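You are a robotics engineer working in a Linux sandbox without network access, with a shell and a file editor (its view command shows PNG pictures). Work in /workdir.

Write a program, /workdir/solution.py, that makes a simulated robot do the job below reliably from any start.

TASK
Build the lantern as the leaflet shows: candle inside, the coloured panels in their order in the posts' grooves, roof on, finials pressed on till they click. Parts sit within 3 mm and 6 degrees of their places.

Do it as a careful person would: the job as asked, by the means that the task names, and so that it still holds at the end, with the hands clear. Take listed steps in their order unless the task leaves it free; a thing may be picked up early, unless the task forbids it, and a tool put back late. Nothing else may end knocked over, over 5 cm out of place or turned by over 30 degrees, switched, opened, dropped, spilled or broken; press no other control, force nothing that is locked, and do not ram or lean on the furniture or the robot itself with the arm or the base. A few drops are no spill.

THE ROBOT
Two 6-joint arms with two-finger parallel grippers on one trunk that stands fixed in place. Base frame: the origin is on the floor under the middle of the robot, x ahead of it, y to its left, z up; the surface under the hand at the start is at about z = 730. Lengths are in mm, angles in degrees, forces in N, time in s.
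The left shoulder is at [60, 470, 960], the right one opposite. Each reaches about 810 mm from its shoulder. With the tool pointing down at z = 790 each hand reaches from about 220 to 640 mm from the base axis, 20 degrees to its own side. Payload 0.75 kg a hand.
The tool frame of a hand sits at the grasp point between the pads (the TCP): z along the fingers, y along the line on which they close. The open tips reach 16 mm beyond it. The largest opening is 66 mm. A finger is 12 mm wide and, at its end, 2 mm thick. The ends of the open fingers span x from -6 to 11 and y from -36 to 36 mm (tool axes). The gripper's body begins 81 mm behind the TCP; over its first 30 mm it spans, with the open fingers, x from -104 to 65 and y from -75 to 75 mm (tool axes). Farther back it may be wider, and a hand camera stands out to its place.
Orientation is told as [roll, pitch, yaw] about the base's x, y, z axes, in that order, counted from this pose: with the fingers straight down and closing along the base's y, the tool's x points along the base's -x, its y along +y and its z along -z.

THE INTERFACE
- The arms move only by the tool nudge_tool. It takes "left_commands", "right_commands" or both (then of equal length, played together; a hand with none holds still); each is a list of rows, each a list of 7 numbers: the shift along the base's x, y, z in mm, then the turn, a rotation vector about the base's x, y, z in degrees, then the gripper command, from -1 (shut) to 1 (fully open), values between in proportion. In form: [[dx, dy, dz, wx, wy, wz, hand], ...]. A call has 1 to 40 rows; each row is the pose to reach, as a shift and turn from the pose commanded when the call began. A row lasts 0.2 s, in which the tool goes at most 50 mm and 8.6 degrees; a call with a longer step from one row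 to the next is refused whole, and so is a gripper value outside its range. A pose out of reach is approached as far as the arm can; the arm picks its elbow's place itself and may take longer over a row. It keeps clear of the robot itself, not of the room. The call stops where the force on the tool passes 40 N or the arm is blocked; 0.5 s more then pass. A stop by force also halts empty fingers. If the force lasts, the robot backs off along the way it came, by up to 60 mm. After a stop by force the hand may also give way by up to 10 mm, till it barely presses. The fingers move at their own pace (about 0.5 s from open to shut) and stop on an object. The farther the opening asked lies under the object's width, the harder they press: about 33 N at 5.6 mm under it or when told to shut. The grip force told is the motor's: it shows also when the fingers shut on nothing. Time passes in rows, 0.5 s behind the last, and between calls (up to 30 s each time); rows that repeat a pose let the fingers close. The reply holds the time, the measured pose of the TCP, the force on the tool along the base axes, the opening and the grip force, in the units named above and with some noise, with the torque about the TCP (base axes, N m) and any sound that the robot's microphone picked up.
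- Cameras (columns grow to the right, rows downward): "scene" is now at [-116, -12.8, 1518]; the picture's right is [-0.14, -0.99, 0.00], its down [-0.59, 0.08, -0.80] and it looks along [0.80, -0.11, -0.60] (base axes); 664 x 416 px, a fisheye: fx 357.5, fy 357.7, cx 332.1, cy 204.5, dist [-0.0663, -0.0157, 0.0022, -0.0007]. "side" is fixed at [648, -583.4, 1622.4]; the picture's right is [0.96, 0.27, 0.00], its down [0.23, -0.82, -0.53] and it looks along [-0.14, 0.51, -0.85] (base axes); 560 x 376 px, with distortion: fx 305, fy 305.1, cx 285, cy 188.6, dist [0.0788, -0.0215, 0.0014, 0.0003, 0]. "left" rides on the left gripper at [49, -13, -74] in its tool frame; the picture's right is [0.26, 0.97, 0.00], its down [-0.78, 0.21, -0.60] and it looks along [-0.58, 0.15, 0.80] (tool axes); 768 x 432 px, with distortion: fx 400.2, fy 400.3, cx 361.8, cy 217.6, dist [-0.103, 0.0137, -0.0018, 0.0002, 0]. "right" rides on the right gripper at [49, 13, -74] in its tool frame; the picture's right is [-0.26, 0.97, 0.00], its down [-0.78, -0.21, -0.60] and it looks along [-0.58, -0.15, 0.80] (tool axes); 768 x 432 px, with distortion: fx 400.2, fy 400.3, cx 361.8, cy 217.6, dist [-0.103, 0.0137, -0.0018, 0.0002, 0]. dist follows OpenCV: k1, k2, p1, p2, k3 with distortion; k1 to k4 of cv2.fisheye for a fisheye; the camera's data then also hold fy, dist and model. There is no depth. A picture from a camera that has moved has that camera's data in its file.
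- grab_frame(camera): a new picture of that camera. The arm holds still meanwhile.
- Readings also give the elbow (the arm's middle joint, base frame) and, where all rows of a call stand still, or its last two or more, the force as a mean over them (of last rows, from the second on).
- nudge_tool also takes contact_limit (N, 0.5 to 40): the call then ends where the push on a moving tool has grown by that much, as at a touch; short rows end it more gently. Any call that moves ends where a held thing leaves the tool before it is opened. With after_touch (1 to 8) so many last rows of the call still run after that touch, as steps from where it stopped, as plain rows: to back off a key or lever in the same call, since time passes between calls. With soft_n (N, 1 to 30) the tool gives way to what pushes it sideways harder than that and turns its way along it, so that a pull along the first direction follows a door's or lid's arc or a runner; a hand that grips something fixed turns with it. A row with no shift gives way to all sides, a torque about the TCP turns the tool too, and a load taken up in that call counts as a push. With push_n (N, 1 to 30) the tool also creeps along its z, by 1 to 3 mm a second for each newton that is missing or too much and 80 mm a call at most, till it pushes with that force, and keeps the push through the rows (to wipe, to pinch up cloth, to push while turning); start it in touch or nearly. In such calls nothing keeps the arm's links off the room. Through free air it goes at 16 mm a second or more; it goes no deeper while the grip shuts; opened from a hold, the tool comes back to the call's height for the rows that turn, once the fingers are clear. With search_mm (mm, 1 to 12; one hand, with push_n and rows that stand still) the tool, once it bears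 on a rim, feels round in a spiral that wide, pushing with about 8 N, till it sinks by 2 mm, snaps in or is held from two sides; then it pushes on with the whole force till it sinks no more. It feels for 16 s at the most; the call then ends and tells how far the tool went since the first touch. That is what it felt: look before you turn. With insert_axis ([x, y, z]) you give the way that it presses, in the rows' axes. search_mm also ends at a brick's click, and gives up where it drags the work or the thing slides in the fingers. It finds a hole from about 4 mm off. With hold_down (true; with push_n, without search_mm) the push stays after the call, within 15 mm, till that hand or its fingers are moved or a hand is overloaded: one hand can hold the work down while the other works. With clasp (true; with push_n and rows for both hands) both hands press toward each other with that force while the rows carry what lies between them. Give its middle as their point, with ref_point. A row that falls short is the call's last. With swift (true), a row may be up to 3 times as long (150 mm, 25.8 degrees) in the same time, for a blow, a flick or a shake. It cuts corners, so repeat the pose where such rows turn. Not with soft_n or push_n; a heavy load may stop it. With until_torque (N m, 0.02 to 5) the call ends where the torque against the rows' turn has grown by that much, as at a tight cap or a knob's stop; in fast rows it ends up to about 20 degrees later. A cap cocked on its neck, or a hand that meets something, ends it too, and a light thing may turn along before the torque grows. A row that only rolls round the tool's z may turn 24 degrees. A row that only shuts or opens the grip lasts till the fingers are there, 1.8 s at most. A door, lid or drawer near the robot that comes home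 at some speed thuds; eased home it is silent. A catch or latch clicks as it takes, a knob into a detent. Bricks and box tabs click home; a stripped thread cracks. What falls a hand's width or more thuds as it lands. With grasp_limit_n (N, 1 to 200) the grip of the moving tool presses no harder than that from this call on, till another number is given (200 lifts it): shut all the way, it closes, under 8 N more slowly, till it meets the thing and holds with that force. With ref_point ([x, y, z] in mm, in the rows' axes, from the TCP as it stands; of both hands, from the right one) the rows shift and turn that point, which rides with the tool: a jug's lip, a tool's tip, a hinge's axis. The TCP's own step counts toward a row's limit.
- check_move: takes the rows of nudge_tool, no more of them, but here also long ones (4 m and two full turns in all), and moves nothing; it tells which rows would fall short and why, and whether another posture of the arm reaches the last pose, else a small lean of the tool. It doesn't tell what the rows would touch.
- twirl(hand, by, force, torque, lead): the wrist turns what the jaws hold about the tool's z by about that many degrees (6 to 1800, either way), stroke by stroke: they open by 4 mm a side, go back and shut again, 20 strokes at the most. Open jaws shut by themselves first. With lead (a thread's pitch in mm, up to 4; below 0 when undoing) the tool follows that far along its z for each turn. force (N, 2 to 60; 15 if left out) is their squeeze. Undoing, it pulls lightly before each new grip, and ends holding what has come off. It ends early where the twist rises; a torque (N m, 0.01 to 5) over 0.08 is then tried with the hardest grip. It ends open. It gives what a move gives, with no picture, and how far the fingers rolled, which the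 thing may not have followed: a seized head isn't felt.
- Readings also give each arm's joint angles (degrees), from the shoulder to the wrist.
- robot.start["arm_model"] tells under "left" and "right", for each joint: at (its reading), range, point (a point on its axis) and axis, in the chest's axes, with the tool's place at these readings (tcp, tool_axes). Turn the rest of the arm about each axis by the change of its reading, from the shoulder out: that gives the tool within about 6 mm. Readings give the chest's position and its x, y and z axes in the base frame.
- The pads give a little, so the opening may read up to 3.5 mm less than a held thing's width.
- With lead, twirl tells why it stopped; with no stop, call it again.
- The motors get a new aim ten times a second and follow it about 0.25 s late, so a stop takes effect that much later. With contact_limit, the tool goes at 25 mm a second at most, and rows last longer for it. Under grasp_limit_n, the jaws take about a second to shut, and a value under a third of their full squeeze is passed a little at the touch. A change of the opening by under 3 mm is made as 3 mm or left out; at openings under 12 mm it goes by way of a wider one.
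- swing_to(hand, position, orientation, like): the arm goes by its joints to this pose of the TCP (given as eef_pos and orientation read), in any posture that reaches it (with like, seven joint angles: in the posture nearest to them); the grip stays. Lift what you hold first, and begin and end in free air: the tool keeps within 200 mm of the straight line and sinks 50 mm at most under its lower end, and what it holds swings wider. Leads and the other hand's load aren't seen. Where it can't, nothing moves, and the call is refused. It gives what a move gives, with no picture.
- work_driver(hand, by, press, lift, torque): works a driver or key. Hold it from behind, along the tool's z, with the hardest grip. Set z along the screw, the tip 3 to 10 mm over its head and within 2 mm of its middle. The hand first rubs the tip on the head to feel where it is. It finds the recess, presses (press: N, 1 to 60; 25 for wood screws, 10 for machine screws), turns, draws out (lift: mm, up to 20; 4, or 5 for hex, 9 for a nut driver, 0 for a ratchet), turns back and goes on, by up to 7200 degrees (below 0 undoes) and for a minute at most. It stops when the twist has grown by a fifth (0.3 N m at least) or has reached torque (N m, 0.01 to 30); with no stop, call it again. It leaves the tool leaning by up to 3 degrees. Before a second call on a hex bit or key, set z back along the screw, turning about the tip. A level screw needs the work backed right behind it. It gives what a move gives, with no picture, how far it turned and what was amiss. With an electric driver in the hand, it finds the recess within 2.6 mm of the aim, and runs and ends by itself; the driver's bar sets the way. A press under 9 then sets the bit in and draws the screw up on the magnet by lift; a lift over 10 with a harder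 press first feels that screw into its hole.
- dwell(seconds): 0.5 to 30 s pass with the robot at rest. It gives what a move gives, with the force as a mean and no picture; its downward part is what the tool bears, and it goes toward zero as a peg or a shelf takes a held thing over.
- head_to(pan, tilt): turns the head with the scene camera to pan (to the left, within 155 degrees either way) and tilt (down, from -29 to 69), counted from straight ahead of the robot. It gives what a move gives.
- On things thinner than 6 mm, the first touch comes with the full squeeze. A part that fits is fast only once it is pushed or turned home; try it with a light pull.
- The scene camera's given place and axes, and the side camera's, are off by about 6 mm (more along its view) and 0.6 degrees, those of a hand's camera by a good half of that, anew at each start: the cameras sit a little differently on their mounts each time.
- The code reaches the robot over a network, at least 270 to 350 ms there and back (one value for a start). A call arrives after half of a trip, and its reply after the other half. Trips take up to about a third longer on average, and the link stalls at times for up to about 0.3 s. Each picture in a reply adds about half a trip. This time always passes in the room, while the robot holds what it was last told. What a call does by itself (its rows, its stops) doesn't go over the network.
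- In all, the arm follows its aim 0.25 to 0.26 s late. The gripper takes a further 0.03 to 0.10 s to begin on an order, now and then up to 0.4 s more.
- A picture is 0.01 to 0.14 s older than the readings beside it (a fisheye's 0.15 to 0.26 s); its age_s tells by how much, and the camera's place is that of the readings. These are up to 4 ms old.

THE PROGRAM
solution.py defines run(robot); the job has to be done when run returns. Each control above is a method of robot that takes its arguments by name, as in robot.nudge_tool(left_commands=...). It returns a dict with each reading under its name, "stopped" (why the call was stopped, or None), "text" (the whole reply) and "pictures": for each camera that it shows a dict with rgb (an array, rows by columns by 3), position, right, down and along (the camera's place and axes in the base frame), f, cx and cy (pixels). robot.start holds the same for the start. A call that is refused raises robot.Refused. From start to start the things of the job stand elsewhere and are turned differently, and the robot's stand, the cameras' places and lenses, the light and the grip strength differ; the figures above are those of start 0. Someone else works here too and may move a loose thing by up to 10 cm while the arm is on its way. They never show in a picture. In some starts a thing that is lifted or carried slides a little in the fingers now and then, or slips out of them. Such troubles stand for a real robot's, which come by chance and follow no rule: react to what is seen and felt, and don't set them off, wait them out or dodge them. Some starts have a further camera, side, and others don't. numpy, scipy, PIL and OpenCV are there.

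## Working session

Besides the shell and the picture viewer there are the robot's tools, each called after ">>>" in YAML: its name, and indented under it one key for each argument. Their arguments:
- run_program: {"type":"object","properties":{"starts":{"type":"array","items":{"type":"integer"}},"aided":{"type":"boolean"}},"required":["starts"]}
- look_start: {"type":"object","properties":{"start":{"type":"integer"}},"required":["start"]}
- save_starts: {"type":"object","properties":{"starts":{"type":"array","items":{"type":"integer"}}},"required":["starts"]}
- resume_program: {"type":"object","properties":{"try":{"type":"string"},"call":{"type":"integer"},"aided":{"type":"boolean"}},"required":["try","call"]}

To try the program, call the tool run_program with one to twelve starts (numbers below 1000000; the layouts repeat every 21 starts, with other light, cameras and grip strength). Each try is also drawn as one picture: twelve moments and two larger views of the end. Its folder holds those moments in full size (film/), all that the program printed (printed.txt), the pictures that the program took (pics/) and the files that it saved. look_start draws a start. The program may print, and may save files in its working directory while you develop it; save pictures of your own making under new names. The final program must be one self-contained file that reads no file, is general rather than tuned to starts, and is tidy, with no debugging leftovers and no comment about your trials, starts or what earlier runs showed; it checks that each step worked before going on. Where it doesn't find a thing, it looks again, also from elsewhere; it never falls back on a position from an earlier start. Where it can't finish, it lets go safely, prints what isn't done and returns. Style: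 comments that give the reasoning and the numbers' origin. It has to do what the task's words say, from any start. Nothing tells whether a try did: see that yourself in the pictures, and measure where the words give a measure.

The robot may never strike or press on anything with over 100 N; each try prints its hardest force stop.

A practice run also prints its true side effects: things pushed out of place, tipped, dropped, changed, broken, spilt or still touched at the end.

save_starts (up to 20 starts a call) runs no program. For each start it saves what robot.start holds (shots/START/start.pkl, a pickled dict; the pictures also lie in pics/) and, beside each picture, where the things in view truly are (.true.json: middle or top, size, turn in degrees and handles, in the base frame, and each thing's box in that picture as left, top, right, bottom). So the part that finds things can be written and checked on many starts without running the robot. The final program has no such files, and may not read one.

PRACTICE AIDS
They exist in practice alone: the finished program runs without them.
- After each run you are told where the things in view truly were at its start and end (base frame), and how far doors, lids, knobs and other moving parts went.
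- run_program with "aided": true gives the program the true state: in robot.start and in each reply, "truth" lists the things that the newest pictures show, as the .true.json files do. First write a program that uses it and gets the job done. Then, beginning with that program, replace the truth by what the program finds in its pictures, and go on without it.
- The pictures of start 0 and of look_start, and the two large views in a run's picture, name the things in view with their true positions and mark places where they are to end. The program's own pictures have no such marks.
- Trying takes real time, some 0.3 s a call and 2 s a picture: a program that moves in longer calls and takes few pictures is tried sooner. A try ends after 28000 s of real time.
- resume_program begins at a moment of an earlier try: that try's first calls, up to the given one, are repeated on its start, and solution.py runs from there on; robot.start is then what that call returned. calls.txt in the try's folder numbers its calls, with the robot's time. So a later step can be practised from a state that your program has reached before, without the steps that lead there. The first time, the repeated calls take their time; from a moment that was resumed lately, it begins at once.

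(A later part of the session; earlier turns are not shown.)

```bash
cd /workdir; cat src/p7_search.py src/p8_job.py
```

```text
# ---------------------------------------------------------------------------
# Finding parts of which nothing is known
# ---------------------------------------------------------------------------

# How each kind stands when it is sought: the height of its frame above the table (a tray's floor is
# 6 mm up), the turns to try, and how far off these it may be. Those that others could pass for come first.
STANCES = {ROOF: (4, range(-45, 45, 15), (4, 4, 3, 1, 1, 6)),
           BASE: (0, range(-45, 45, 15), (4, 4, 0.5, 0.3, 0.3, 6)),
           PANEL: (4, range(0, 180, 15), (4, 4, 3, 2, 0.5, 6)),
           POST: (TENON + 7, (0, 45), (4, 4, 4, 0.7, 0.7, 15)),
           HOLDER: (4, [0], (4, 4, 3, 4, 4, 0.1)),
           CANDLE: (4, [0], (4, 4, 3, 4, 4, 0.1)),
           FINIAL: (4, [0], (4, 4, 3, 1, 1, 0.1))}


def ramp(x, low, high):
    return np.clip((x - low) / (high - low), 0, 1)


def paint_maps(colours):
    """How much each pixel looks like each paint, from -1 to 1.

    The colours are told against the table's, which cancels the light's and the camera's cast.
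    The ramps lie in the gaps between the paints' colours as measured that way."""
    light, red, yellow = np.moveaxis(colours, 2, 0)
    maps = {BRASS: ramp(yellow - red, 0.06, 0.2) * ramp(red, -0.1, 0.05),
            WOOD: ramp(red - 0.8 * yellow, 0.03, 0.13) * ramp(-red, -1.3, -1) * ramp(red, 0.05, 0.15),
            WHITE: ramp(-red - yellow, 0.09, 0.18) * ramp(light, -0.6, -0.2),
            RED: ramp(red, 0.8, 1.1),
            GREEN: ramp(-red, 0.1, 0.3) * ramp(yellow, 0.1, 0.3),
            BLUE: ramp(-yellow, 0.35, 0.5),
            PLAIN: np.full_like(light, 0.5)}
    return 2 * np.array([maps[paint] for paint in sorted(maps)]) - 1


class Search:
    """Looks for parts in one picture, among the pixels that no known thing accounts for."""

    def __init__(self, rig, view):
        self.rig, self.view, self.eye = rig, view, inv(view.camera.world())
        inside, uv = self.pixels(rig.spots + (0, 0, TABLE))
        colours = view.logs[uv[:, 1].astype(int), uv[:, 0].astype(int)]
        table = np.median(colours[colours[:, 0] > np.percentile(colours[:, 0], 80) - 0.5], 0)
        self.paints = paint_maps(view.logs - table)
        for shape, frame in rig.bodies():
            self.explain(shape, frame)
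        if view.camera is rig.head and not rig.surveyed:
            # The table is the convex patch of its colour; doors and walls beyond it look like parts.
            bare = cv2.erode((np.abs(view.logs - table) < (0.35, 0.09, 0.09)).all(2).astype(np.uint8), np.ones((5, 5)))
            edge = ConvexHull(rig.spots[inside][view.sample(bare[None], 0, uv) > 0, :2]).equations
            rig.spots, rig.surveyed = rig.spots[(rig.spots[:, :2] @ edge[:, :2].T + edge[:, 2]).max(1) < 10], True

    def pixels(self, points):
        """Which of these points the picture holds, and their pixels."""
        X = apply(self.eye, points)
        uv = self.view.pixels(X)
        inside = (X[:, 2] > 50) & (uv > 0).all(1) & (uv < self.view.size - 1).all(1)
        return inside, uv[inside]

    def render(self, shape, T):
        """A picture of the shape at T that holds 1 + its paint, and 0 beside it."""
        picture = np.zeros(self.paints.shape[1:], np.uint8)
        lumps = [(apply(self.eye @ T, corners), paint) for corners, paint in shape.lumps]
        for X, paint in sorted(lumps, key=lambda lump: -norm(lump[0].mean(0))):
            if X[:, 2].min() > 5:
                rim = cv2.convexHull(np.rint(16 * self.view.pixels(X)).astype(np.int32))
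                cv2.fillConvexPoly(picture, rim, 1 + paint, shift=4)
        return picture

    def explain(self, shape, frame):
        """A known thing's pixels count neither for nor against another part."""
        self.paints[:, self.render(shape, frame.world()) > 0] = 0

    def rate(self, shape, T, moves=np.zeros((1, 2))):
        """How well the shape at T, moved by some pixels, has its paints inside it,
        and its most telling paint not round that paint's patch (1 at best)."""
        picture = self.render(shape, T)
        patch = (picture == 1 + shape.paint).astype(np.uint8)
        if patch.sum() < 10:
            return np.full(len(moves), -1.0)
        near, far = (cv2.dilate(patch, np.ones((size, size))) for size in (3, 9))

        def sample(mask, paint=None):
            uv = cv2.findNonZero(mask)[:, 0]
            uv = uv[thinned(len(uv), 100)]
            return self.view.sample(self.paints, picture[uv[:, 1], uv[:, 0]] - 1 if paint is None else paint, uv + moves[:, None])

        def agreement(values):
            return values.sum(1) / (np.abs(values).sum(1) + 0.1 * values.shape[1])

        halo = sample(far - near, shape.paint)
        spill = np.maximum(halo, 0).sum(1) / (np.abs(halo).sum(1) + 1)
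        return 0.7 * agreement(sample(patch)) + 0.3 * agreement(sample(picture)) - 1.5 * spill

    def candidates(self, shape, poses):
        """The best few of these poses, each tried wherever the shape's paint is near."""
        gaps = cv2.distanceTransform((cv2.blur(self.paints[shape.paint], (3, 3)) < 0.5).astype(np.uint8), cv2.DIST_L2, 3)
        radius, rated = np.ptp(shape.corners, axis=0).max() / 2, []
        for T in poses:
            middles = self.rig.spots + apply(T, shape.middle())
            inside, uv = self.pixels(middles)
            scale = self.view.focal[0] / norm(apply(self.eye, middles[inside]), axis=1)
            likely = self.view.sample(gaps[None], 0, uv) < 0.7 * radius * scale
            spots, uv = self.rig.spots[inside][likely], uv[likely]
            tiles = (uv // 48) @ (1, 100)   # within a tile, the part looks much the same
            for tile in set(tiles):
                here, pixels = spots[tiles == tile], uv[tiles == tile]
                k = np.argmin(norm(pixels - pixels.mean(0), axis=1))
                scores = self.rate(shape, shift(*here[k]) @ T, pixels - pixels[k])
                rated.append((scores.max(), shift(*here[scores.argmax()]) @ T))
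        return [T for score, T in sorted(rated, key=lambda r: -r[0])[:5] if score > 0]

    def best(self, part):
        """The score of the likeliest place for the part, the shape sought, its pose at rest there, and as fitted."""
        height, yaws, doubts = STANCES[part.kind]
        shape = self.rig.whole_shape(part) if self.rig.borne(part) else part.shape
        self.rig.cover(self.view, part)
        options = [(-1, None, None, None)]
        for T in self.candidates(shape, [shift(z=TABLE + height) @ turn(z=yaw) for yaw in yaws]):
            fitted, _, found, _ = match(self.view, shape, self.eye @ T, np.diag(np.square(doubts)))
            options.append((self.rate(shape, inv(self.eye) @ fitted)[0] + min(found - 0.6, 0.2), shape, T, fitted))
        return max(options, key=lambda option: option[0])

    def place(self, parts):
        """Place as many of the parts as can be seen, the clearest first, since it may hide another."""
        belief = self.rig.belief
        while parts := [part for part in parts if part.lost]:
            unlike = {part.name: part for part in parts}.values()
            score, shape, rest, fitted, part = max(((*self.best(p), p) for p in unlike), key=lambda b: b[0])
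            if score < 0.45:   # parts in plain sight score 0.55 or more; look-alikes and leftovers less
                break
            doubts = STANCES[part.kind][2]
            part.put(None, rest, doubts)
            part.doubt((50, 50, 0, 0, 0, 0))   # where it stands is known from this picture alone
            expected, J, spread = belief.relative(self.view.camera, part)
            T, information, _ = fit(self.view, shape, fitted, expected, spread)
            belief.update(J, spread, untwist(inv(expected) @ T), information)
            part.doubt(doubts)   # from afar, the fit may have taken the wrong one of two close edges
            part.lost, part.guessed, self.eye = False, part.kind is POST, inv(self.view.camera.world())
            self.explain(shape, part)


def find(rig, parts):
    """Seek those of the parts that are lost: with the head's camera, and with the hands' all over the table."""
    lost = [part for part in parts if part.lost]
    if not lost:
        return
    for arm in rig.arms:   # over everything, since a lost part may stand anywhere
        rig.travel(arm, raised(arm.world(), rest_pose(arm)[2, 3], arm.sign))
        rig.rest(arm)
    spots = itertools.product((330, 530), range(-450, 451, 180), [TABLE])
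    vantages = [None] + sorted(spots, key=lambda spot: norm(spot - lost[0].at()))
    # A part that was sought before may have been mistaken, so each search begins elsewhere.
    first = max(lost[0].searches - 1, 0) % 3
    lost[0].searches += 1
    for spot in vantages[first:] + vantages[:first]:
        arm = rig.left if spot and spot[1] > 0 else rig.right
        rig.rest(*[other for other in rig.arms if other is not arm or not spot])
        if not spot:
            view = rig.overview()
        elif rig.borne(arm):
            continue
        else:
            rig.face(arm, spot, 340, 10, lambda yaw: abs(yaw + 30 * arm.sign) / 30)
            view = rig.picture(arm)
        search = Search(rig, view)
        for kind in STANCES:
            search.place([part for part in lost if part.kind is kind])
        if not any(part.lost for part in lost):
            return


def stripe_misfit(view, shape, T):
    """How badly the two faces that a post at T would show agree with the picture's dark stripes.

    A groove is darker than its lands by 0.4 or more in log brightness, the grain by 0.1 at most."""
    lines, misfits = np.array([[(9.2, y, z) for z in between(10, POST_TOP, 3)] for y in (-6, 0, 6)]), []
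    for face in SQUARE:
        points = apply(turn(z=face), lines)
        shown = np.all([view.shows(shape, T, line) for line in points], 0)
        if shown.sum() > 10 and abs(heading(inv(T @ turn(z=face))[:3, 3])) < 75:
            left, middle, right = view.sample(view.logs[None, ..., 0], 0, view.pixels(apply(T, points[:, shown])))
            darkness = np.minimum(np.median([left - middle, right - middle], 1), 0.4)
            misfits.append(np.abs(darkness - 0.4 * (face < 180)).max())
    return sum(misfits) + 0.3 * (2 - len(misfits))   # opposite faces differ, so two neighbouring ones tell all


def read_grooves(rig, post):
    """Find a post's turn from close by. Its grain is as strong as its corners, so all turns are tried in small steps."""
    arm = rig.left if post.at()[1] > 0 else rig.right
    rig.rest(rig.other(arm))
    post.doubt((1, 1, 2, 0, 0, 0))
    rig.belief.fade(post.slots[5:], 0, [4])
    for wish in 50, 70, -45, 20:
        rig.face(arm, [post.at(z=30), post.at(z=POST_TOP)], 220, 25, lambda yaw: abs(yaw + wish * arm.sign) / 20, [post])
        view, trials = rig.picture(arm), []
        rig.cover(view, post)
        for angle in range(0, 360, 10):
            expected, _, spread = rig.belief.relative(view.camera, post)
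            T, _, found, surprise = match(view, post.shape, expected, spread)
            score = found - stripe_misfit(view, post.shape, T) - 0.003 * surprise ** 2
            trials.append((score, angle + untwist(inv(expected) @ T)[5]))
            post.spin(10)
        score, angle = max(trials)
        if score > 0.55 and all(s < score - 0.08 for s, a in trials if np.cos((a - angle) * DEG) < np.cos(7 * DEG)):
            post.spin(angle)
            if rig.see(view, post):
                post.guessed = False
                return
    raise Missing(post)
# ---------------------------------------------------------------------------
# The job
# ---------------------------------------------------------------------------

SITE = 315, -12   # here both hands reach all of the lantern from above, well clear of the deck


def lantern(base):
    """The seats in the leaflet's order. The base's -x side, toward the robot, is the front."""
    def level(p):
        return pose(base.world()[:3, :3], p)

    def post(x, y):
        # Its grooves face the two neighbouring posts.
        return Seat("post", base, shift(x, y, BASE_TOP) @ turn(z=heading((x, y)) + 135), [0])

    def panel(colour, a, b):
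        def between_grooves(A, B, z=0):
            p, q = apply(A, (0, 4, z)), apply(B, (4, 0, z))
            return shift(*(p + q) / 2 - (0, 0, z)) @ turn(z=heading(q - p))
        return Seat(colour + " panel", base, between_grooves(a.ideal, b.ideal), FLAT, [a, b],
                    lambda: between_grooves(a.part.world(), b.part.world()),
                    lambda: between_grooves(a.part.world(), b.part.world(), POST_TOP))

    def finial(seat):
        up = POST_TOP + ROOF_PLATE + 1
        return Seat("finial", base, seat.ideal @ shift(z=up), ROUND, [roof, seat], lambda: level(seat.part.at(z=up)))

    holder = Seat("holder", base, shift(z=BASE_TOP - HOLDER.entry), ROUND)
    candle = Seat("candle", base, holder.ideal @ shift(z=HOLDER_TOP - CANDLE.entry), ROUND, [holder])
    front_right, back_right, back_left, front_left = posts = [post(x, y) for x, y in square(PITCH)]
    # The leaflet reads "red in front, yellow right, green behind, blue left".
    panels = [panel("blue", front_left, back_left), panel("green", back_left, back_right),
              panel("yellow", back_right, front_right), panel("red", front_right, front_left)]
    roof = Seat("roof", base, shift(z=BASE_TOP + POST_TOP), SQUARE, posts,
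                mouth=lambda: level(np.mean([s.part.at(z=PIN_TOP) for s in posts], 0) - (0, 0, ROOF.entry)))
    return [holder, candle, *posts, *panels, roof, *map(finial, posts)]


class Job:
    def __init__(self, robot):
        self.rig = rig = Rig(robot)
        kit = [("base", BASE, base_shape()), ("roof", ROOF, roof_shape()), ("holder", HOLDER, holder_shape()),
               ("candle", CANDLE, candle_shape())]
        kit += [(colour + " panel", PANEL, panel_shape(paint))
                for colour, paint in (("red", RED), ("green", GREEN), ("blue", BLUE), ("yellow", BRASS))]
        kit += 4 * [("post", POST, post_shape())] + 4 * [("finial", FINIAL, finial_shape())]
        rig.parts = [Part(rig.belief, *item) for item in kit]
        self.base = rig.parts[0]
        self.seats = lantern(self.base)
        self.at_site = False
        self.fitting = None   # the part that is being set in
        self.latest = None    # the one set in last

    def loose(self):
        return [p for p in self.rig.parts[1:] if all(seat.part is not p for seat in self.seats)]

    def next_step(self):
        finials = [seat.part for seat in self.seats if seat.part and seat.part.kind is FINIAL]
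        empty = [seat for seat in self.seats if not seat.part]
        if not self.at_site:
            return self.fetch_base
        if self.rig.clicks < len(finials):
            return functools.partial(self.press_home, finials)
        if self.fitting:
            return self.set_in
        if empty:   # like parts may go in any order
            return functools.partial(self.take, [seat for seat in empty if seat.name == empty[0].name])
        return None

    def build(self):
        """Work till all is done (True), or till one step has failed too often."""
        self.rig.rest(*self.rig.arms)
        failures, trouble = 0, None
        while (step := self.next_step()) and failures < 8:
            try:
                if trouble:
                    self.recover(trouble)
                    step = self.next_step()
                trouble, done = None, self.progress()
                step()
                failures *= self.progress() <= done
            except (Trouble, self.rig.robot.Refused) as new:
                print("Trouble:", new)
                failures, trouble = failures + 1, new
        return not step

    def progress(self):
        return self.at_site + sum(bool(seat.part) for seat in self.seats) + self.rig.clicks

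    def locate(self, parts):
        """Make sure that the places of these parts are known, and of all others if they can be found."""
        if any(part.lost for part in parts):
            find(self.rig, sorted(self.rig.parts, key=lambda part: part not in parts))
        for part in parts:
            if part.lost:
                raise Trouble(f"the {part.name} is nowhere to be seen")

    def inspect(self, arm, part, yaw, distance=200, lean=15):
        """Look at a part and its neighbours from close by."""
        rig = self.rig
        rig.face(arm, part.at(*part.shape.middle()), distance, lean, lambda y: abs(y - yaw) / 30, [part])
        view = rig.picture(arm)
        if not rig.seek([view], part, (5, 5, 3, 1, 1, 4)):
            raise Missing(part)
        for other in self.loose():
            if other is not part and other.known() and not other.guessed and norm(other.at() - part.at()) < 100:
                rig.see(view, other)

    def fetch_base(self):
        """Slide the base to the site, unless it is there. Two looks with each hand also calibrate the arms."""
        rig, base = self.rig, self.base
        self.locate([base])
        goal = shift(*SITE, base.at()[2])
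        if norm(offset(base.world(), goal) * (1, 1, 0, 0, 0, 3)) < 30:
            for arm in rig.right, rig.left:
                self.inspect(arm, base, -30 * arm.sign, 240, 10)
                self.inspect(arm, base, -80 * arm.sign, 200, 20)
                rig.rest(arm)
            self.at_site = True
            return
        _, arm, grasp, _ = plan_grasp(rig, base, BASE, goal, [0])
        if not arm:
            raise Trouble("no hand reaches the base")
        self.inspect(arm, base, -15 * arm.sign, 260, 10)
        self.inspect(arm, base, -45 * arm.sign, 210, 10)
        start = base.world()
        grip(rig, arm, base, grasp)
        corner = shift(x=SITE[0] - start[0, 3]) @ start   # out from between the trays first
        for T in tween(start, corner, 50) + tween(corner, goal, 50):
            arm.follow(T @ inv(base.local()), 10)
            check_grip(arm, base)
        let_go(arm, base)
        base.put(None, shift(*base.at()[:2], goal[2, 3]) @ turn(z=heading(base.world()[:3, 0])), (4, 4, 0.5, 0.2, 0.2, 3))

    def plan(self, parts, seats):
        """The easiest move of those that leave the other like parts a good way into the other seats."""
        plans = [[plan_grasp(self.rig, p, p.kind, s.place(), s.turns) for s in seats] for p in parts]
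        costs = np.array([[min(plan[0], 20) for plan in row] for row in plans])
        i, j = min(zip(*linear_sum_assignment(costs)), key=lambda ij: costs[ij])
        part, seat, (_, arm, grasp, spin) = parts[i], seats[j], plans[i][j]
        if not arm and part.kind is POST:   # set it in turned wrongly; from there it can be taken anew
            _, arm, grasp, spin = plan_grasp(self.rig, part, POST, seat.place(), SQUARE)
        if not arm:
            raise Trouble(f"no hand can bring the {part.name} to its place")
        return part, seat, arm, grasp, spin

    def take(self, seats):
        rig = self.rig
        parts = [part for part in self.loose() if part.name == seats[0].name]
        self.locate([self.base] + parts)
        for part in parts:
            if part.guessed:
                read_grooves(rig, part)
        part, seat, arm, grasp, spin = self.plan(parts, seats)
        yaw = heading(-(part.world() @ grasp)[:3, 0])
        rig.rest(rig.other(arm))
        part.doubt((2, 2, 0, 0, 0, 0))   # taking a neighbour may have shifted the tray
        self.inspect(arm, part, yaw - 60 * np.sign(yaw) * (part.kind is PANEL))
        grip(rig, arm, part, grasp)
        self.fitting = Fitting(rig, arm, part, seat, spin)
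        self.fitting.lift()

    def set_in(self):
        fitting = self.fitting
        self.locate([self.base])
        if fitting.held():
            fitting.enter()
            fitting.lower()
        sits, self.fitting = fitting.check(), None
        if not sits:
            raise Trouble(f"the {fitting.part.name} does not sit right")
        fitting.seat.fill(fitting.part)
        self.latest = fitting.part
        self.rig.rest(fitting.arm, fitting.observer)

    def press_home(self, finials):
        """Press the latest finial; if no click comes, it was home already and another one has let go."""
        for finial in sorted(finials, key=lambda p: p is not self.latest):
            press(self.rig, finial)
            if self.rig.clicks >= len(finials):
                return
        raise Trouble("a finial did not click")

    def recover(self, trouble):
        """Get clear of the parts, and forget what has turned out wrong."""
        missing = trouble.part if isinstance(trouble, Missing) else None
        if not self.fitting or self.fitting.part is missing:
            self.fitting = None
            for arm in self.rig.arms:
                for part in self.rig.borne(arm):
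                    let_go(arm, part)
        elif self.fitting.held():
            self.fitting.lift()
        if missing:
            missing.put(None, missing.world(), np.zeros(6))
            missing.lost = True
            for seat in self.seats:
                if seat.part is missing:
                    seat.part = None
            if missing is self.base and not self.fitting and not self.rig.borne(missing):
                self.at_site = False

    def finish(self):
        """Leave nothing in the hands and the hands clear, and tell what is not done."""
        steps = [self.fitting.put_back] if self.fitting and self.fitting.held() else []
        for step in steps + [functools.partial(self.rig.rest, arm) for arm in self.rig.arms]:
            try:
                step()
            except (Trouble, self.rig.robot.Refused) as trouble:
                print("Trouble:", trouble)
        undone = [f"a {seat.name} is not in place" for seat in self.seats if not seat.part]
        undone += ["not all finials have clicked"] * (self.rig.clicks < 4)
        print("Not done: " + "; ".join(undone) if undone else "The lantern is built.")


def run(robot):
    job = Job(robot)
    job.build()
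    job.finish()
```

```bash
cd /workdir; cat src/p3_vision.py dev.py x0.py x1.py ed.py lg.sh
```

```text
# ---------------------------------------------------------------------------
# Pictures
# ---------------------------------------------------------------------------

# Brightness and two colour differences; the latter are stressed because shading leaves them alone.
CHANNELS = np.array([[1 / 3, 1 / 3, 1 / 3], [2, -2, 0], [0, 1.5, -1.5]], np.float32)
EDGE_NOISE = 0.3   # px: the error of a whole edge's place, however many points lie on it


class View:
    """One picture with its lens."""

    def __init__(self, picture):
        self.rgb = picture["rgb"]
        self.size = np.array(self.rgb.shape[1::-1])
        self.focal = np.array([picture["f"], picture.get("fy", picture["f"])])
        self.centre = np.array([picture["cx"], picture["cy"]])
        self.dist, self.fisheye = np.array(picture["dist"], float), picture["model"] == "fisheye"
        axes = np.stack([picture["right"], picture["down"], picture["along"]], 1)
        self.told = pose(Rotation.from_matrix(axes).as_matrix(), picture["position"])
        smooth = cv2.GaussianBlur(self.rgb.astype(np.float32), (0, 0), 0.6)
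        # The lens blurs light, not grey values, so edges lie right only with the gamma undone.
        self.light = 255 * (smooth / 255) ** 2.2
        self.logs = np.log(smooth + 8) @ CHANNELS.T
        self.cover = []   # (shape, pose in the camera's frame) of all that may hide something
        self.ridges = {}

    def pixels(self, X):
        xy = X[..., :2] / np.maximum(X[..., 2:], 1e-3)
        r2, k = (xy ** 2).sum(-1, keepdims=True), self.dist
        if self.fisheye:
            r = np.sqrt(r2) + 1e-9
            t = np.arctan(r)
            xy = xy / r * t * (1 + t ** 2 * (k[0] + t ** 2 * (k[1] + t ** 2 * (k[2] + t ** 2 * k[3]))))
        else:
            r2 = np.minimum(r2, 2.5)   # the polynomial means nothing far outside the picture
            p = k[[3, 2]]
            xy = xy * (1 + r2 * (k[0] + r2 * (k[1] + r2 * k[4])) + 2 * np.clip(xy, -2, 2) @ p[:, None]) + r2 * p
        return xy * self.focal + self.centre

    def shows(self, shape, T, points):
        """Which points of a shape at T are inside the picture and not hidden."""
        X = apply(T, points)
        uv = self.pixels(X)
        ok = (X[:, 2] > 15) & (uv > 3).all(1) & (uv < self.size - 4).all(1)
        for other, where in [(shape, T)] + self.cover:
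            ok[ok] = ~other.hides(inv(where)[:3, 3], apply(inv(where), X[ok]))
        return ok

    def edges(self, shape, T):
        points, directions, number = shape.outline(inv(T)[:3, 3])
        ok = self.shows(shape, T, points)
        return points[ok], directions[ok], number[ok]

    def project(self, T, points, directions):
        """Edge points' pixels, the edges' normals there, and the pixels' change with a twist of T."""
        X = apply(T, points)
        uv = self.pixels(X)
        G = np.stack([self.pixels(X + 0.01 * T[:3, k]) - uv for k in range(3)], -1) * 100
        along = np.einsum("nij,nj->ni", G, directions)
        normals = along[:, ::-1] * (-1, 1) / (norm(along, axis=1, keepdims=True) + 1e-9)
        return uv, normals, np.concatenate([G, np.cross(points[:, None], G) * DEG], -1)

    def nearest_edges(self, uv, normals, reach):
        """How far along its normal each point has an edge of the picture, and how clear that is (0 to 1)."""
        d = np.arange(-reach - 2, reach + 2.01, 0.5)
        profile = 0
        for along in range(-2, 3):
            at = (uv + along * normals[:, ::-1] * (1, -1))[:, None] + d[:, None] * normals[:, None]
            profile += cv2.remap(self.light, at.astype(np.float32), None, cv2.INTER_LINEAR,
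                                 borderMode=cv2.BORDER_REPLICATE) / 5
        level = 2.2 * profile.mean(1, keepdims=True) + 6
        d, g = d[2:-2], norm((profile[:, 4:] - profile[:, :-4]) / level @ CHANNELS.T, axis=2)
        peak = np.zeros(g.shape, bool)
        peak[:, 1:-1] = (g[:, 1:-1] >= g[:, :-2]) & (g[:, 1:-1] > g[:, 2:])
        i = np.arange(len(g))
        k = np.argmax(peak * np.minimum(g, 0.5) * np.exp(-(d / reach) ** 2), 1).clip(1, len(d) - 2)
        a, b, c = g[i, k - 1], g[i, k], g[i, k + 1]
        clear = peak[i, k] * np.clip((b - 0.04) / 0.12, 0, 1)
        return np.where(clear > 0, d[k] + 0.25 * (a - c) / np.minimum(a - 2 * b + c, -1e-6), 0), clear

    def ridge_maps(self, blur):
        """Edge strength (0 to 1) for eight directions, widened by blur pixels."""
        if blur not in self.ridges:
            if blur:
                maps = [cv2.GaussianBlur(cv2.dilate(m, np.ones((blur + 1, blur + 1))), (0, 0), blur / 2)
                        for m in self.ridge_maps(0)]
            else:
                gx, gy = (cv2.Sobel(cv2.GaussianBlur(self.logs, (0, 0), 0.8), cv2.CV_32F, *o) / 4 for o in ((1, 0), (0, 1)))
                across = [norm(gx * np.float32(np.cos(a)) + gy * np.float32(np.sin(a)), axis=2) for a in np.arange(8) * np.pi / 8]
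                maps = [np.maximum(across[k] - across[k - 4], 0) for k in range(8)]
                maps = [m / (m + 0.1) for m in maps]
            self.ridges[blur] = np.array(maps)
        return self.ridges[blur]

    def sample(self, maps, layers, uv):
        u, v = (np.clip(np.rint(uv[..., k]).astype(int), 0, self.size[k] - 1) for k in (0, 1))
        return maps[layers, v, u]


def thinned(count, most):
    return np.linspace(0, count - 1, min(count, most)).astype(int)


def guesses(view, shape, T, spread):
    """A few poses near T (covariance spread) at which the outline lies on edges of the picture.

    Thousands are drawn, and the best bred on ever sharper edge maps."""
    points, directions, _ = view.edges(shape, T)
    if len(points) < 10:
        return [T]
    some = thinned(len(points), 160)
    uv, normals, G = view.project(T, points[some], directions[some])
    layers = np.rint(np.arctan2(normals[:, 1], normals[:, 0]) * 8 / np.pi).astype(int) % 8
    root = np.linalg.cholesky(spread)
    _, sway, axes = np.linalg.svd(G.reshape(-1, 6) @ root / np.sqrt(len(uv)), full_matrices=False)
    if sway[0] < 0.7:
        return [T]
    root, dice = root @ axes.T, np.random.default_rng(0)
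    moves = (G @ root).reshape(-1, 6).T.astype(np.float32)
    z = 1.4 * dice.standard_normal((int(np.clip(60 * np.prod(1 + sway / 2), 1000, 16000)), 6))
    for blur in (8, 4, 2, 0)[0 if sway[0] > 15 else 1 if sway[0] > 4 else 2:]:
        at = uv + (z.astype(np.float32) @ moves).reshape(len(z), -1, 2)
        score = view.sample(view.ridge_maps(blur), layers, at).mean(1) - 0.002 * (z ** 2).sum(1)
        best, z = [], z[np.argsort(-score)[:1500]]
        while len(z) and len(best) < (40 if blur else 3):
            best.append(z[0])
            z = z[norm((z - z[0]) * sway, axis=1) > 1.5 + blur / 2]
        z = np.repeat(best, 100, 0) + dice.standard_normal((100 * len(best), 6)) * np.minimum(0.5 * blur / sway, 0.7)
    return [T @ twist(root @ z) for z in best]


def mixup(uv, normals):
    """How far an edge may seem off because a parallel one runs within 3.5 px of it."""
    across, along = (n @ uv.T - (n * uv).sum(1, keepdims=True) for n in (normals, normals[:, ::-1] * (1, -1)))
    beside = (np.abs(across) < 3.5) & (np.abs(along) < 5) & (np.abs(normals @ normals.T) > 0.97)
    return np.abs(across * beside).max(1) / 2


def fit(view, shape, T, expected, spread):
    """Pull the outline at T onto the picture's edges, against the spring of the expected pose.

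    Returns the pose, the information that the edges give on it, and the share of them found."""
    spring = block_diag(np.linalg.inv(spread), EDGE_NOISE ** -2)
    for reach in 4, 3, 2, 1.5:
        points, directions, number = view.edges(shape, T)
        if len(points) < 10:
            return T, 0 * spread, 0.0
        uv, normals, G = view.project(T, points, directions)
        gap, clear = view.nearest_edges(uv, normals, reach)
        # A seventh unknown lets the whole outline swell, as bright things do. Without it, a small
        # part's size in the picture would seem to tell its distance far better than it does.
        outward = uv - uv.mean(0)
        J = np.c_[np.einsum("ni,nij->nj", normals, G), (normals * outward).sum(1) / (norm(outward, axis=1) + 1)]
        # The points of one edge err together, so an edge counts as three at most.
        weight = clear / np.maximum(np.bincount(number)[number] / 3, 2) / (EDGE_NOISE ** 2 + mixup(uv, normals) ** 2)
        stretch, x = np.r_[untwist(inv(expected) @ T), 0], np.zeros(7)
        for width in reach, reach / 2, 0.8, 0.8:
            w = weight / (1 + ((gap - J @ x) / width) ** 2) ** 2
            H = J.T @ (J * w[:, None])
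            x = np.linalg.solve(H + spring, J.T @ (w * gap) - spring @ stretch)
        T = T @ twist(x)
    information = H[:6, :6] - np.outer(H[:6, 6], H[:6, 6]) / (H + spring)[6, 6]
    return T, information, float(np.mean(np.minimum(2 * clear, 1) * (np.abs(gap - J @ x) < 0.9)))


def match(view, shape, expected, spread):
    """The best fit near the expected pose, and its distance from it in standard deviations."""
    fits = []
    for guess in guesses(view, shape, expected, spread):
        T, information, found = fit(view, shape, guess, expected, spread)
        x = untwist(inv(expected) @ T)
        fits.append((T, information, found, np.sqrt(x @ np.linalg.solve(spread, x))))
    return max(fits, key=lambda f: f[2] - 0.003 * f[3] ** 2)


# ===== development hooks (not part of the final program) =====
import pickle, time, traceback, re, io, sys
np.set_printoptions(suppress=True, linewidth=200, precision=2)
DEV = dict(calls=[], pics=[], marks=[], truth={}, n=0, lines=[], job=None, shapes={}, keep=[])
def log(*a): DEV['lines'].append(' '.join(map(str, a)))
_print = print
def print(*a): _print(*a); log('>>', *a, '(call %d)' % DEV['n'])
def strip(r): return {k: v for k, v in r.items() if k not in ('pictures', 'text', 'arm_model')}
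class Recorder:
    def __init__(s, robot):
        s._r = robot; s.start = robot.start; s.Refused = robot.Refused; s.note(robot.start)
    def note(s, r):
        if r.get('truth'): DEV['truth'] = r['truth']
    def __getattr__(s, name):
        def call(**kw):
            DEV['n'] += 1
            if DEV['n'] > DEV.get('limit', 2600): raise SystemExit('watchdog')
            r = getattr(s._r, name)(**kw); s.note(r)
            DEV['calls'].append(dict(n=DEV['n'], name=name, kw=kw, r=strip(r)))
            if name == 'grab_frame': DEV['raw'] = r['pictures'][kw['camera']]; DEV['rawtruth'] = r.get('truth')
            if r.get('heard') or r.get('stopped'): log('   [call %d]' % DEV['n'], 'heard', r.get('heard'), 'stopped', r.get('stopped'))
            return r
        return call
KINDS = 'BASE HOLDER CANDLE POST PANEL ROOF FINIAL ASTRIDE'.split()
SPOTS = np.array(list(itertools.product(range(DECK_FRONT, FAR, 4), range(-560, 420, 4), [0.0])))
class _Pk(pickle.Pickler):
    def persistent_id(s, o):
        if isinstance(o, Recorder): return 'robot'
        if isinstance(o, np.ndarray) and o.ndim == 3 and o.dtype == np.uint8: return 'rgb'
        if isinstance(o, type) and globals().get(o.__name__) is o and o.__module__ == Rig.__module__: return ('class', o.__name__)
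        if isinstance(o, np.ndarray) and o.ndim == 2 and len(o) > 9000 and o.shape[1] == 3: return 'spots'
        if isinstance(o, Shape): return ('shape', DEV['shapes'].get(id(o)))
        if isinstance(o, Kind): return ('kind', [k for k in KINDS if globals()[k] is o][0])
class _Un(pickle.Unpickler):
    def persistent_load(s, k):
        if k == 'robot': return s.robot
        if k == 'rgb': return None
        if k == 'spots': return SPOTS
        return None if k[1] is None else eval(re.sub(r'post_shape.*', 'post_shape()', k[1]))
    def find_class(s, m, n): return globals()[n] if n in globals() and not m.startswith(('numpy', 'builtins', 'collections')) else super().find_class(m, n)
for _n in [n for n in list(globals()) if n.endswith('_shape') and n != 'hand_shape']:
    @functools.lru_cache(None)
    def _w(*a, _f=globals()[_n], _n=_n, **k):
        s = _f(*a, **k); DEV['shapes'][id(s)] = '%s(*%r, **%r)' % (_n, a, k); DEV['keep'].append(s); return s
    globals()[_n] = _w
def freeze(o):
    import zlib; f = io.BytesIO(); _Pk(f).dump(o); return zlib.compress(f.getvalue(), 1)
def thaw(b, robot=None):
    import zlib; u = _Un(io.BytesIO(zlib.decompress(b) if b[:1] == b'x' else b)); u.robot = robot; return u.load()
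def _hook():
    see, match0 = Rig.measure, match
    def logged(self, v):
        if hasattr(v, 'log') or DEV.get('raw') is None: return v
        raw = DEV['raw']
        v.log = dict(n=DEV['n'], i=len(DEV['pics']), state=freeze(self), png=cv2.imencode('.png', raw['rgb'])[1], meta={k: x for k, x in raw.items() if k != 'rgb'}, fits=[], truth=DEV.get('rawtruth'),
                     cam=[n for n, c in (('left', self.left.camera), ('right', self.right.camera)) if c is v.camera] or ['scene'])
        DEV['pics'].append(v.log); return v
    for n in 'picture', 'overview': setattr(Rig, n, lambda self, *a, _f=getattr(Rig, n), **k: logged(self, _f(self, *a, **k)))
    def match2(view, shape, expected, spread, *a, **k):
        t = time.process_time(); r = match0(view, shape, expected, spread, *a, **k)
        DEV['last'] = dict(expected=expected, spread=spread, T=r[0], info=r[1], found=r[2], surprise=r[3], more=r[4:], dt=time.process_time() - t,
            uv0=view.pixels(apply(expected, view.edges(shape, expected)[0])).astype(np.float32), uv=view.pixels(apply(r[0], view.edges(shape, r[0])[0])).astype(np.float32))
        return r
    def see2(self, view, frame, *a, **k):
        logged(self, view); DEV['last'] = None; r = see(self, view, frame, *a, **k); d = DEV['last']; name = getattr(frame, 'name', 'whole' if frame is self.whole else 'fingers'); i = view.log['i'] if hasattr(view, 'log') else -1
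        if d and hasattr(view, 'log'): view.log['fits'].append(dict(d, name=name, ok=r))
        if d: log('   pic %d %s: %s found %.2f surprise %.1f n %d move %s %s' % (i, name, r, d['found'], d['surprise'], len(d['uv']), untwist(inv(d['expected']) @ d['T']).round(1), np.round(d['more'], 2) if d['more'] else ''))
        else: log('   pic %d %s: not in view' % (i, name))
        return r
    Rig.measure = see2; globals()['match'] = match2
    def reporting(n, f):
        def g(self, *a, **k):
            r = f(self, *a, **k)
            log('  ', n, 'off', offset(self.goal(), self.part.world()).round(1), 'h %.1f a %.1f' % (self.height(), self.aside()), 'F', self.arm.force, 'call', DEV['n']); return r
        return g
    for n in 'look', 'steer', 'rub', 'peck', 'watch': setattr(Fitting, n, reporting(n, getattr(Fitting, n)))
    plan, nxt, holds, press0, grip0 = Job.plan, Job.next_step, Seat.holds, press, grip
    def plan2(self, parts, seats):
        t = time.process_time(); part, seat, arm, grasp, spin = r = plan(self, parts, seats)
        log('  plan', part.name, part.at().round(), '->', seat.place()[:3, 3].round(), arm.side, 'lean %.0f' % tilt(grasp @ DOWN), 'pads', (grasp @ PADS)[:3, 3].round(), 'yaws', round(heading(-(part.world() @ grasp)[:3, 0])), round(heading(-(seat.place() @ turn(z=spin) @ grasp)[:3, 0])), '%.1fs' % (time.process_time() - t)); return r
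    def nxt2(self):
        r = nxt(self); f = getattr(r, 'func', r); text = f.__name__ + ' ' + (self.fitting.part.name if self.fitting else r.args[0][0].name if hasattr(r, 'args') else '') if r else 'done'
        if not DEV['marks'] or DEV['marks'][-1]['n'] != DEV['n']: mark(self, text)
        return r
    def holds2(self, part): log('  RESULT', part.name, np.round(self.error(part), 1)); return holds(self, part)
    def press2(rig, finial):
        n = len(DEV['calls']); press0(rig, finial); C = [c['r'] for c in DEV['calls'][n:] if c['name'] == 'nudge_tool']
        F = [max(c['left_contact_force'][2], c['right_contact_force'][2]) for c in C]; log('  PRESS', np.round(F[-18:]).astype(int), 'clicks', rig.clicks); DEV.setdefault('press', []).append(round(max(F)))
    def grip2(rig, arm, part, grasp):
        try: grip0(rig, arm, part, grasp)
        finally: log('  grip', arm.opening, rig.reply[arm.side + '_finger_force'], 'call', DEV['n'])
    best0, place0, grooves0 = Search.best, Search.place, read_grooves
    def best2(self, p): r = best0(self, p); DEV['score'] = DEV.get('score', []) + [(p.name, round(float(r[0]), 2))]; return r
    def against(p):
        T = [t for t in DEV['truth'] if t['name'].endswith(p.name)]
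        if not T: return p.at().round()
        t = min(T, key=lambda t: norm(p.at()[:2] - t['centre'][:2])); return '%s err %s yaw %.0f true %s tilt %s' % (p.at().round(), (p.at(*p.shape.middle()) - t['centre']).round(), heading(p.world()[:3, 0]), t.get('yaw'), t.get('tilt'))
    def place2(self, parts):
        DEV['score'] = []; lost = [p for p in parts if p.lost]; place0(self, parts)
        for p in lost: log('  SEARCH pic', len(DEV['pics']) - 1, p.name, 'lost' if p.lost else against(p), [s for n, s in DEV['score'] if n == p.name])
    def grooves2(rig, p): grooves0(rig, p); log('  GROOVES', against(p))
    Search.best, Search.place = best2, place2; globals()['read_grooves'] = grooves2
    Job.plan, Job.next_step, Seat.holds = plan2, nxt2, holds2; globals().update(press=press2, grip=grip2)
_hook()
def mark(job, text):
    f = job.fitting; rest = {k: v for k, v in vars(job).items() if k not in ('seats', 'fitting')}
    state = freeze((rest, [s.part for s in job.seats], f and (f.arm, f.part, job.seats.index(f.seat), f.spin)))
    DEV['marks'].append(dict(n=DEV['n'], text=text, state=state)); log('== call %d t %.0f: %s' % (DEV['n'], job.rig.reply['time'], text))
def revive(m, robot=None):
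    rest, parts, f = thaw(m['state'], robot); job = Job.__new__(Job); vars(job).update(rest); job.seats = lantern(job.base)
    for s, p in zip(job.seats, parts): s.part = p
    job.fitting = f and Fitting(job.rig, f[0], f[1], job.seats[f[2]], f[3]); return job
def resume(robot, folder, n):
    job = revive([m for m in pickle.load(open('/workdir/runs/%s/log.pkl' % folder, 'rb'))['marks'] if m['n'] == n][-1], robot)
    DEV['n'] = n; job.rig.reply = robot.start
    for arm in job.rig.arms: arm.refresh()
    return job
FROM = None; _run = run
def run(robot):
    t = time.process_time(); robot = Recorder(robot)
    try:
        if FROM:
            job = resume(robot, *FROM); Job.__init__ = lambda self, robot: vars(self).update(vars(job))
            rest = Rig.rest; Rig.rest = lambda *a: setattr(Rig, 'rest', rest)
        globals().get('main', _run)(robot)
    except BaseException: text = traceback.format_exc(); log(text); _print(text[-200:])
    pickle.dump({k: DEV[k] for k in ('calls', 'pics', 'marks')}, open('log.pkl', 'wb')); open('dev.txt', 'w').write('\n'.join(DEV['lines']) + '\n')
    _print('cpu %.0f s, %d pictures, last: %s, press %s' % (time.process_time() - t, len(DEV['pics']), DEV['marks'] and DEV['marks'][-1]['text'], DEV.get('press')))
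def true_pose(t):
    foot = t['foot_top_z'][0] + (TENON if 'post' in t['name'] else 0)
    return shift(*t['centre'][:2], foot) @ turn(z=(t['yaw'] + 45) % 90 - 45 if 'base' in t['name'] else t['yaw'])
def main(robot):
    job=Job(robot); rig=job.rig; arm=rig.left; room=Room(rig,arm,OPEN)
    for yaw,lean in (0,0),(-30,10),(-30,30),(0,40),(-60,20),(-90,20),(-135,30),(40,10):
        out=[]
        for z in 790,830,860,900,950:
            A=hand_pose((340,60,z),yaw,lean); rows=[offset(arm.command(),A)]+[offset(arm.command(),shift(x=-5*k)@A) for k in range(1,40)]
            t=robot.check_move(left_commands=[[*map(float,r),1] for r in rows])['text']
            m=re.search(r'row (\d+)[^(]*\(row \d+: ([^;]*)',t)
            if m: k=int(m[1])-1; out.append('z%d x%d room %.0f %s'%(z,340-5*k,room.left(shift(x=-5*k)@A),m[2][-9:]))
        print(yaw,lean,' | '.join(out))
def sub(f,a,b):
    f=f if '/' in f or f=='dev.py' else 'src/'+[g for g in __import__('os').listdir('src') if g.startswith(f)][0]
    s=open(f).read(); assert s.count(a)==1,(f,a,s.count(a)); open(f,'w').write(s.replace(a,b))
def cut(f,a,b,new):
    f='src/'+[g for g in __import__('os').listdir('src') if g.startswith(f)][0]
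    s=open(f).read(); assert s.count(a)==1,(f,a); i=s.index(a); j=s.index(b,i+1) if b else len(s); open(f,'w').write(s[:i]+new+s[j:])
#!/bin/bash
# lg.sh RUN [from-regex] [n]: compact log
f=$(ls -d runs/$1*)/dev.txt
grep -v '^   \(steer\|peck\|rub\)' $f | awk -v pat="${2:-.}" '$0~pat{p=1} p' | grep -v "${4:-^$}" | head -${3:-60} | cut -c1-165
```

```bash
cd /workdir; cat st3.py; ls runs | tail -30
```

```text
import sys,glob,pickle,collections
for d in sorted(glob.glob('runs/029*')+glob.glob('runs/03[012]*')):
    try: L=pickle.load(open(d+'/log.pkl','rb'))
    except Exception as e: continue
    for c in L['calls']:
        for k,v in c['r'].items():
            if 'reach' in k:
                side=k.split()[0]; m=[m for m in L['marks'] if m['n']<c['n']]
                print(d[5:],c['n'],m[-1]['text'] if m else '',len(c['kw'].get(side+'_commands',[])),str(v)[:130],c['r'][side+'_eef_pos'],c['r'][side+'_orientation'])
030_start119
030_start120
030_start122
030_start123
030_start124
030_start125
030_start126
031_start118
031_start120
031_start123
031_start127
032_start118
032_start128
032_start129
032_start130
032_start131
032_start132
032_start133
032_start134
032_start135
032_start136
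032_start137
032_start138
033_start130
034_start132
035_start132
036_start132
037_start132
038_start132
039_start132
```

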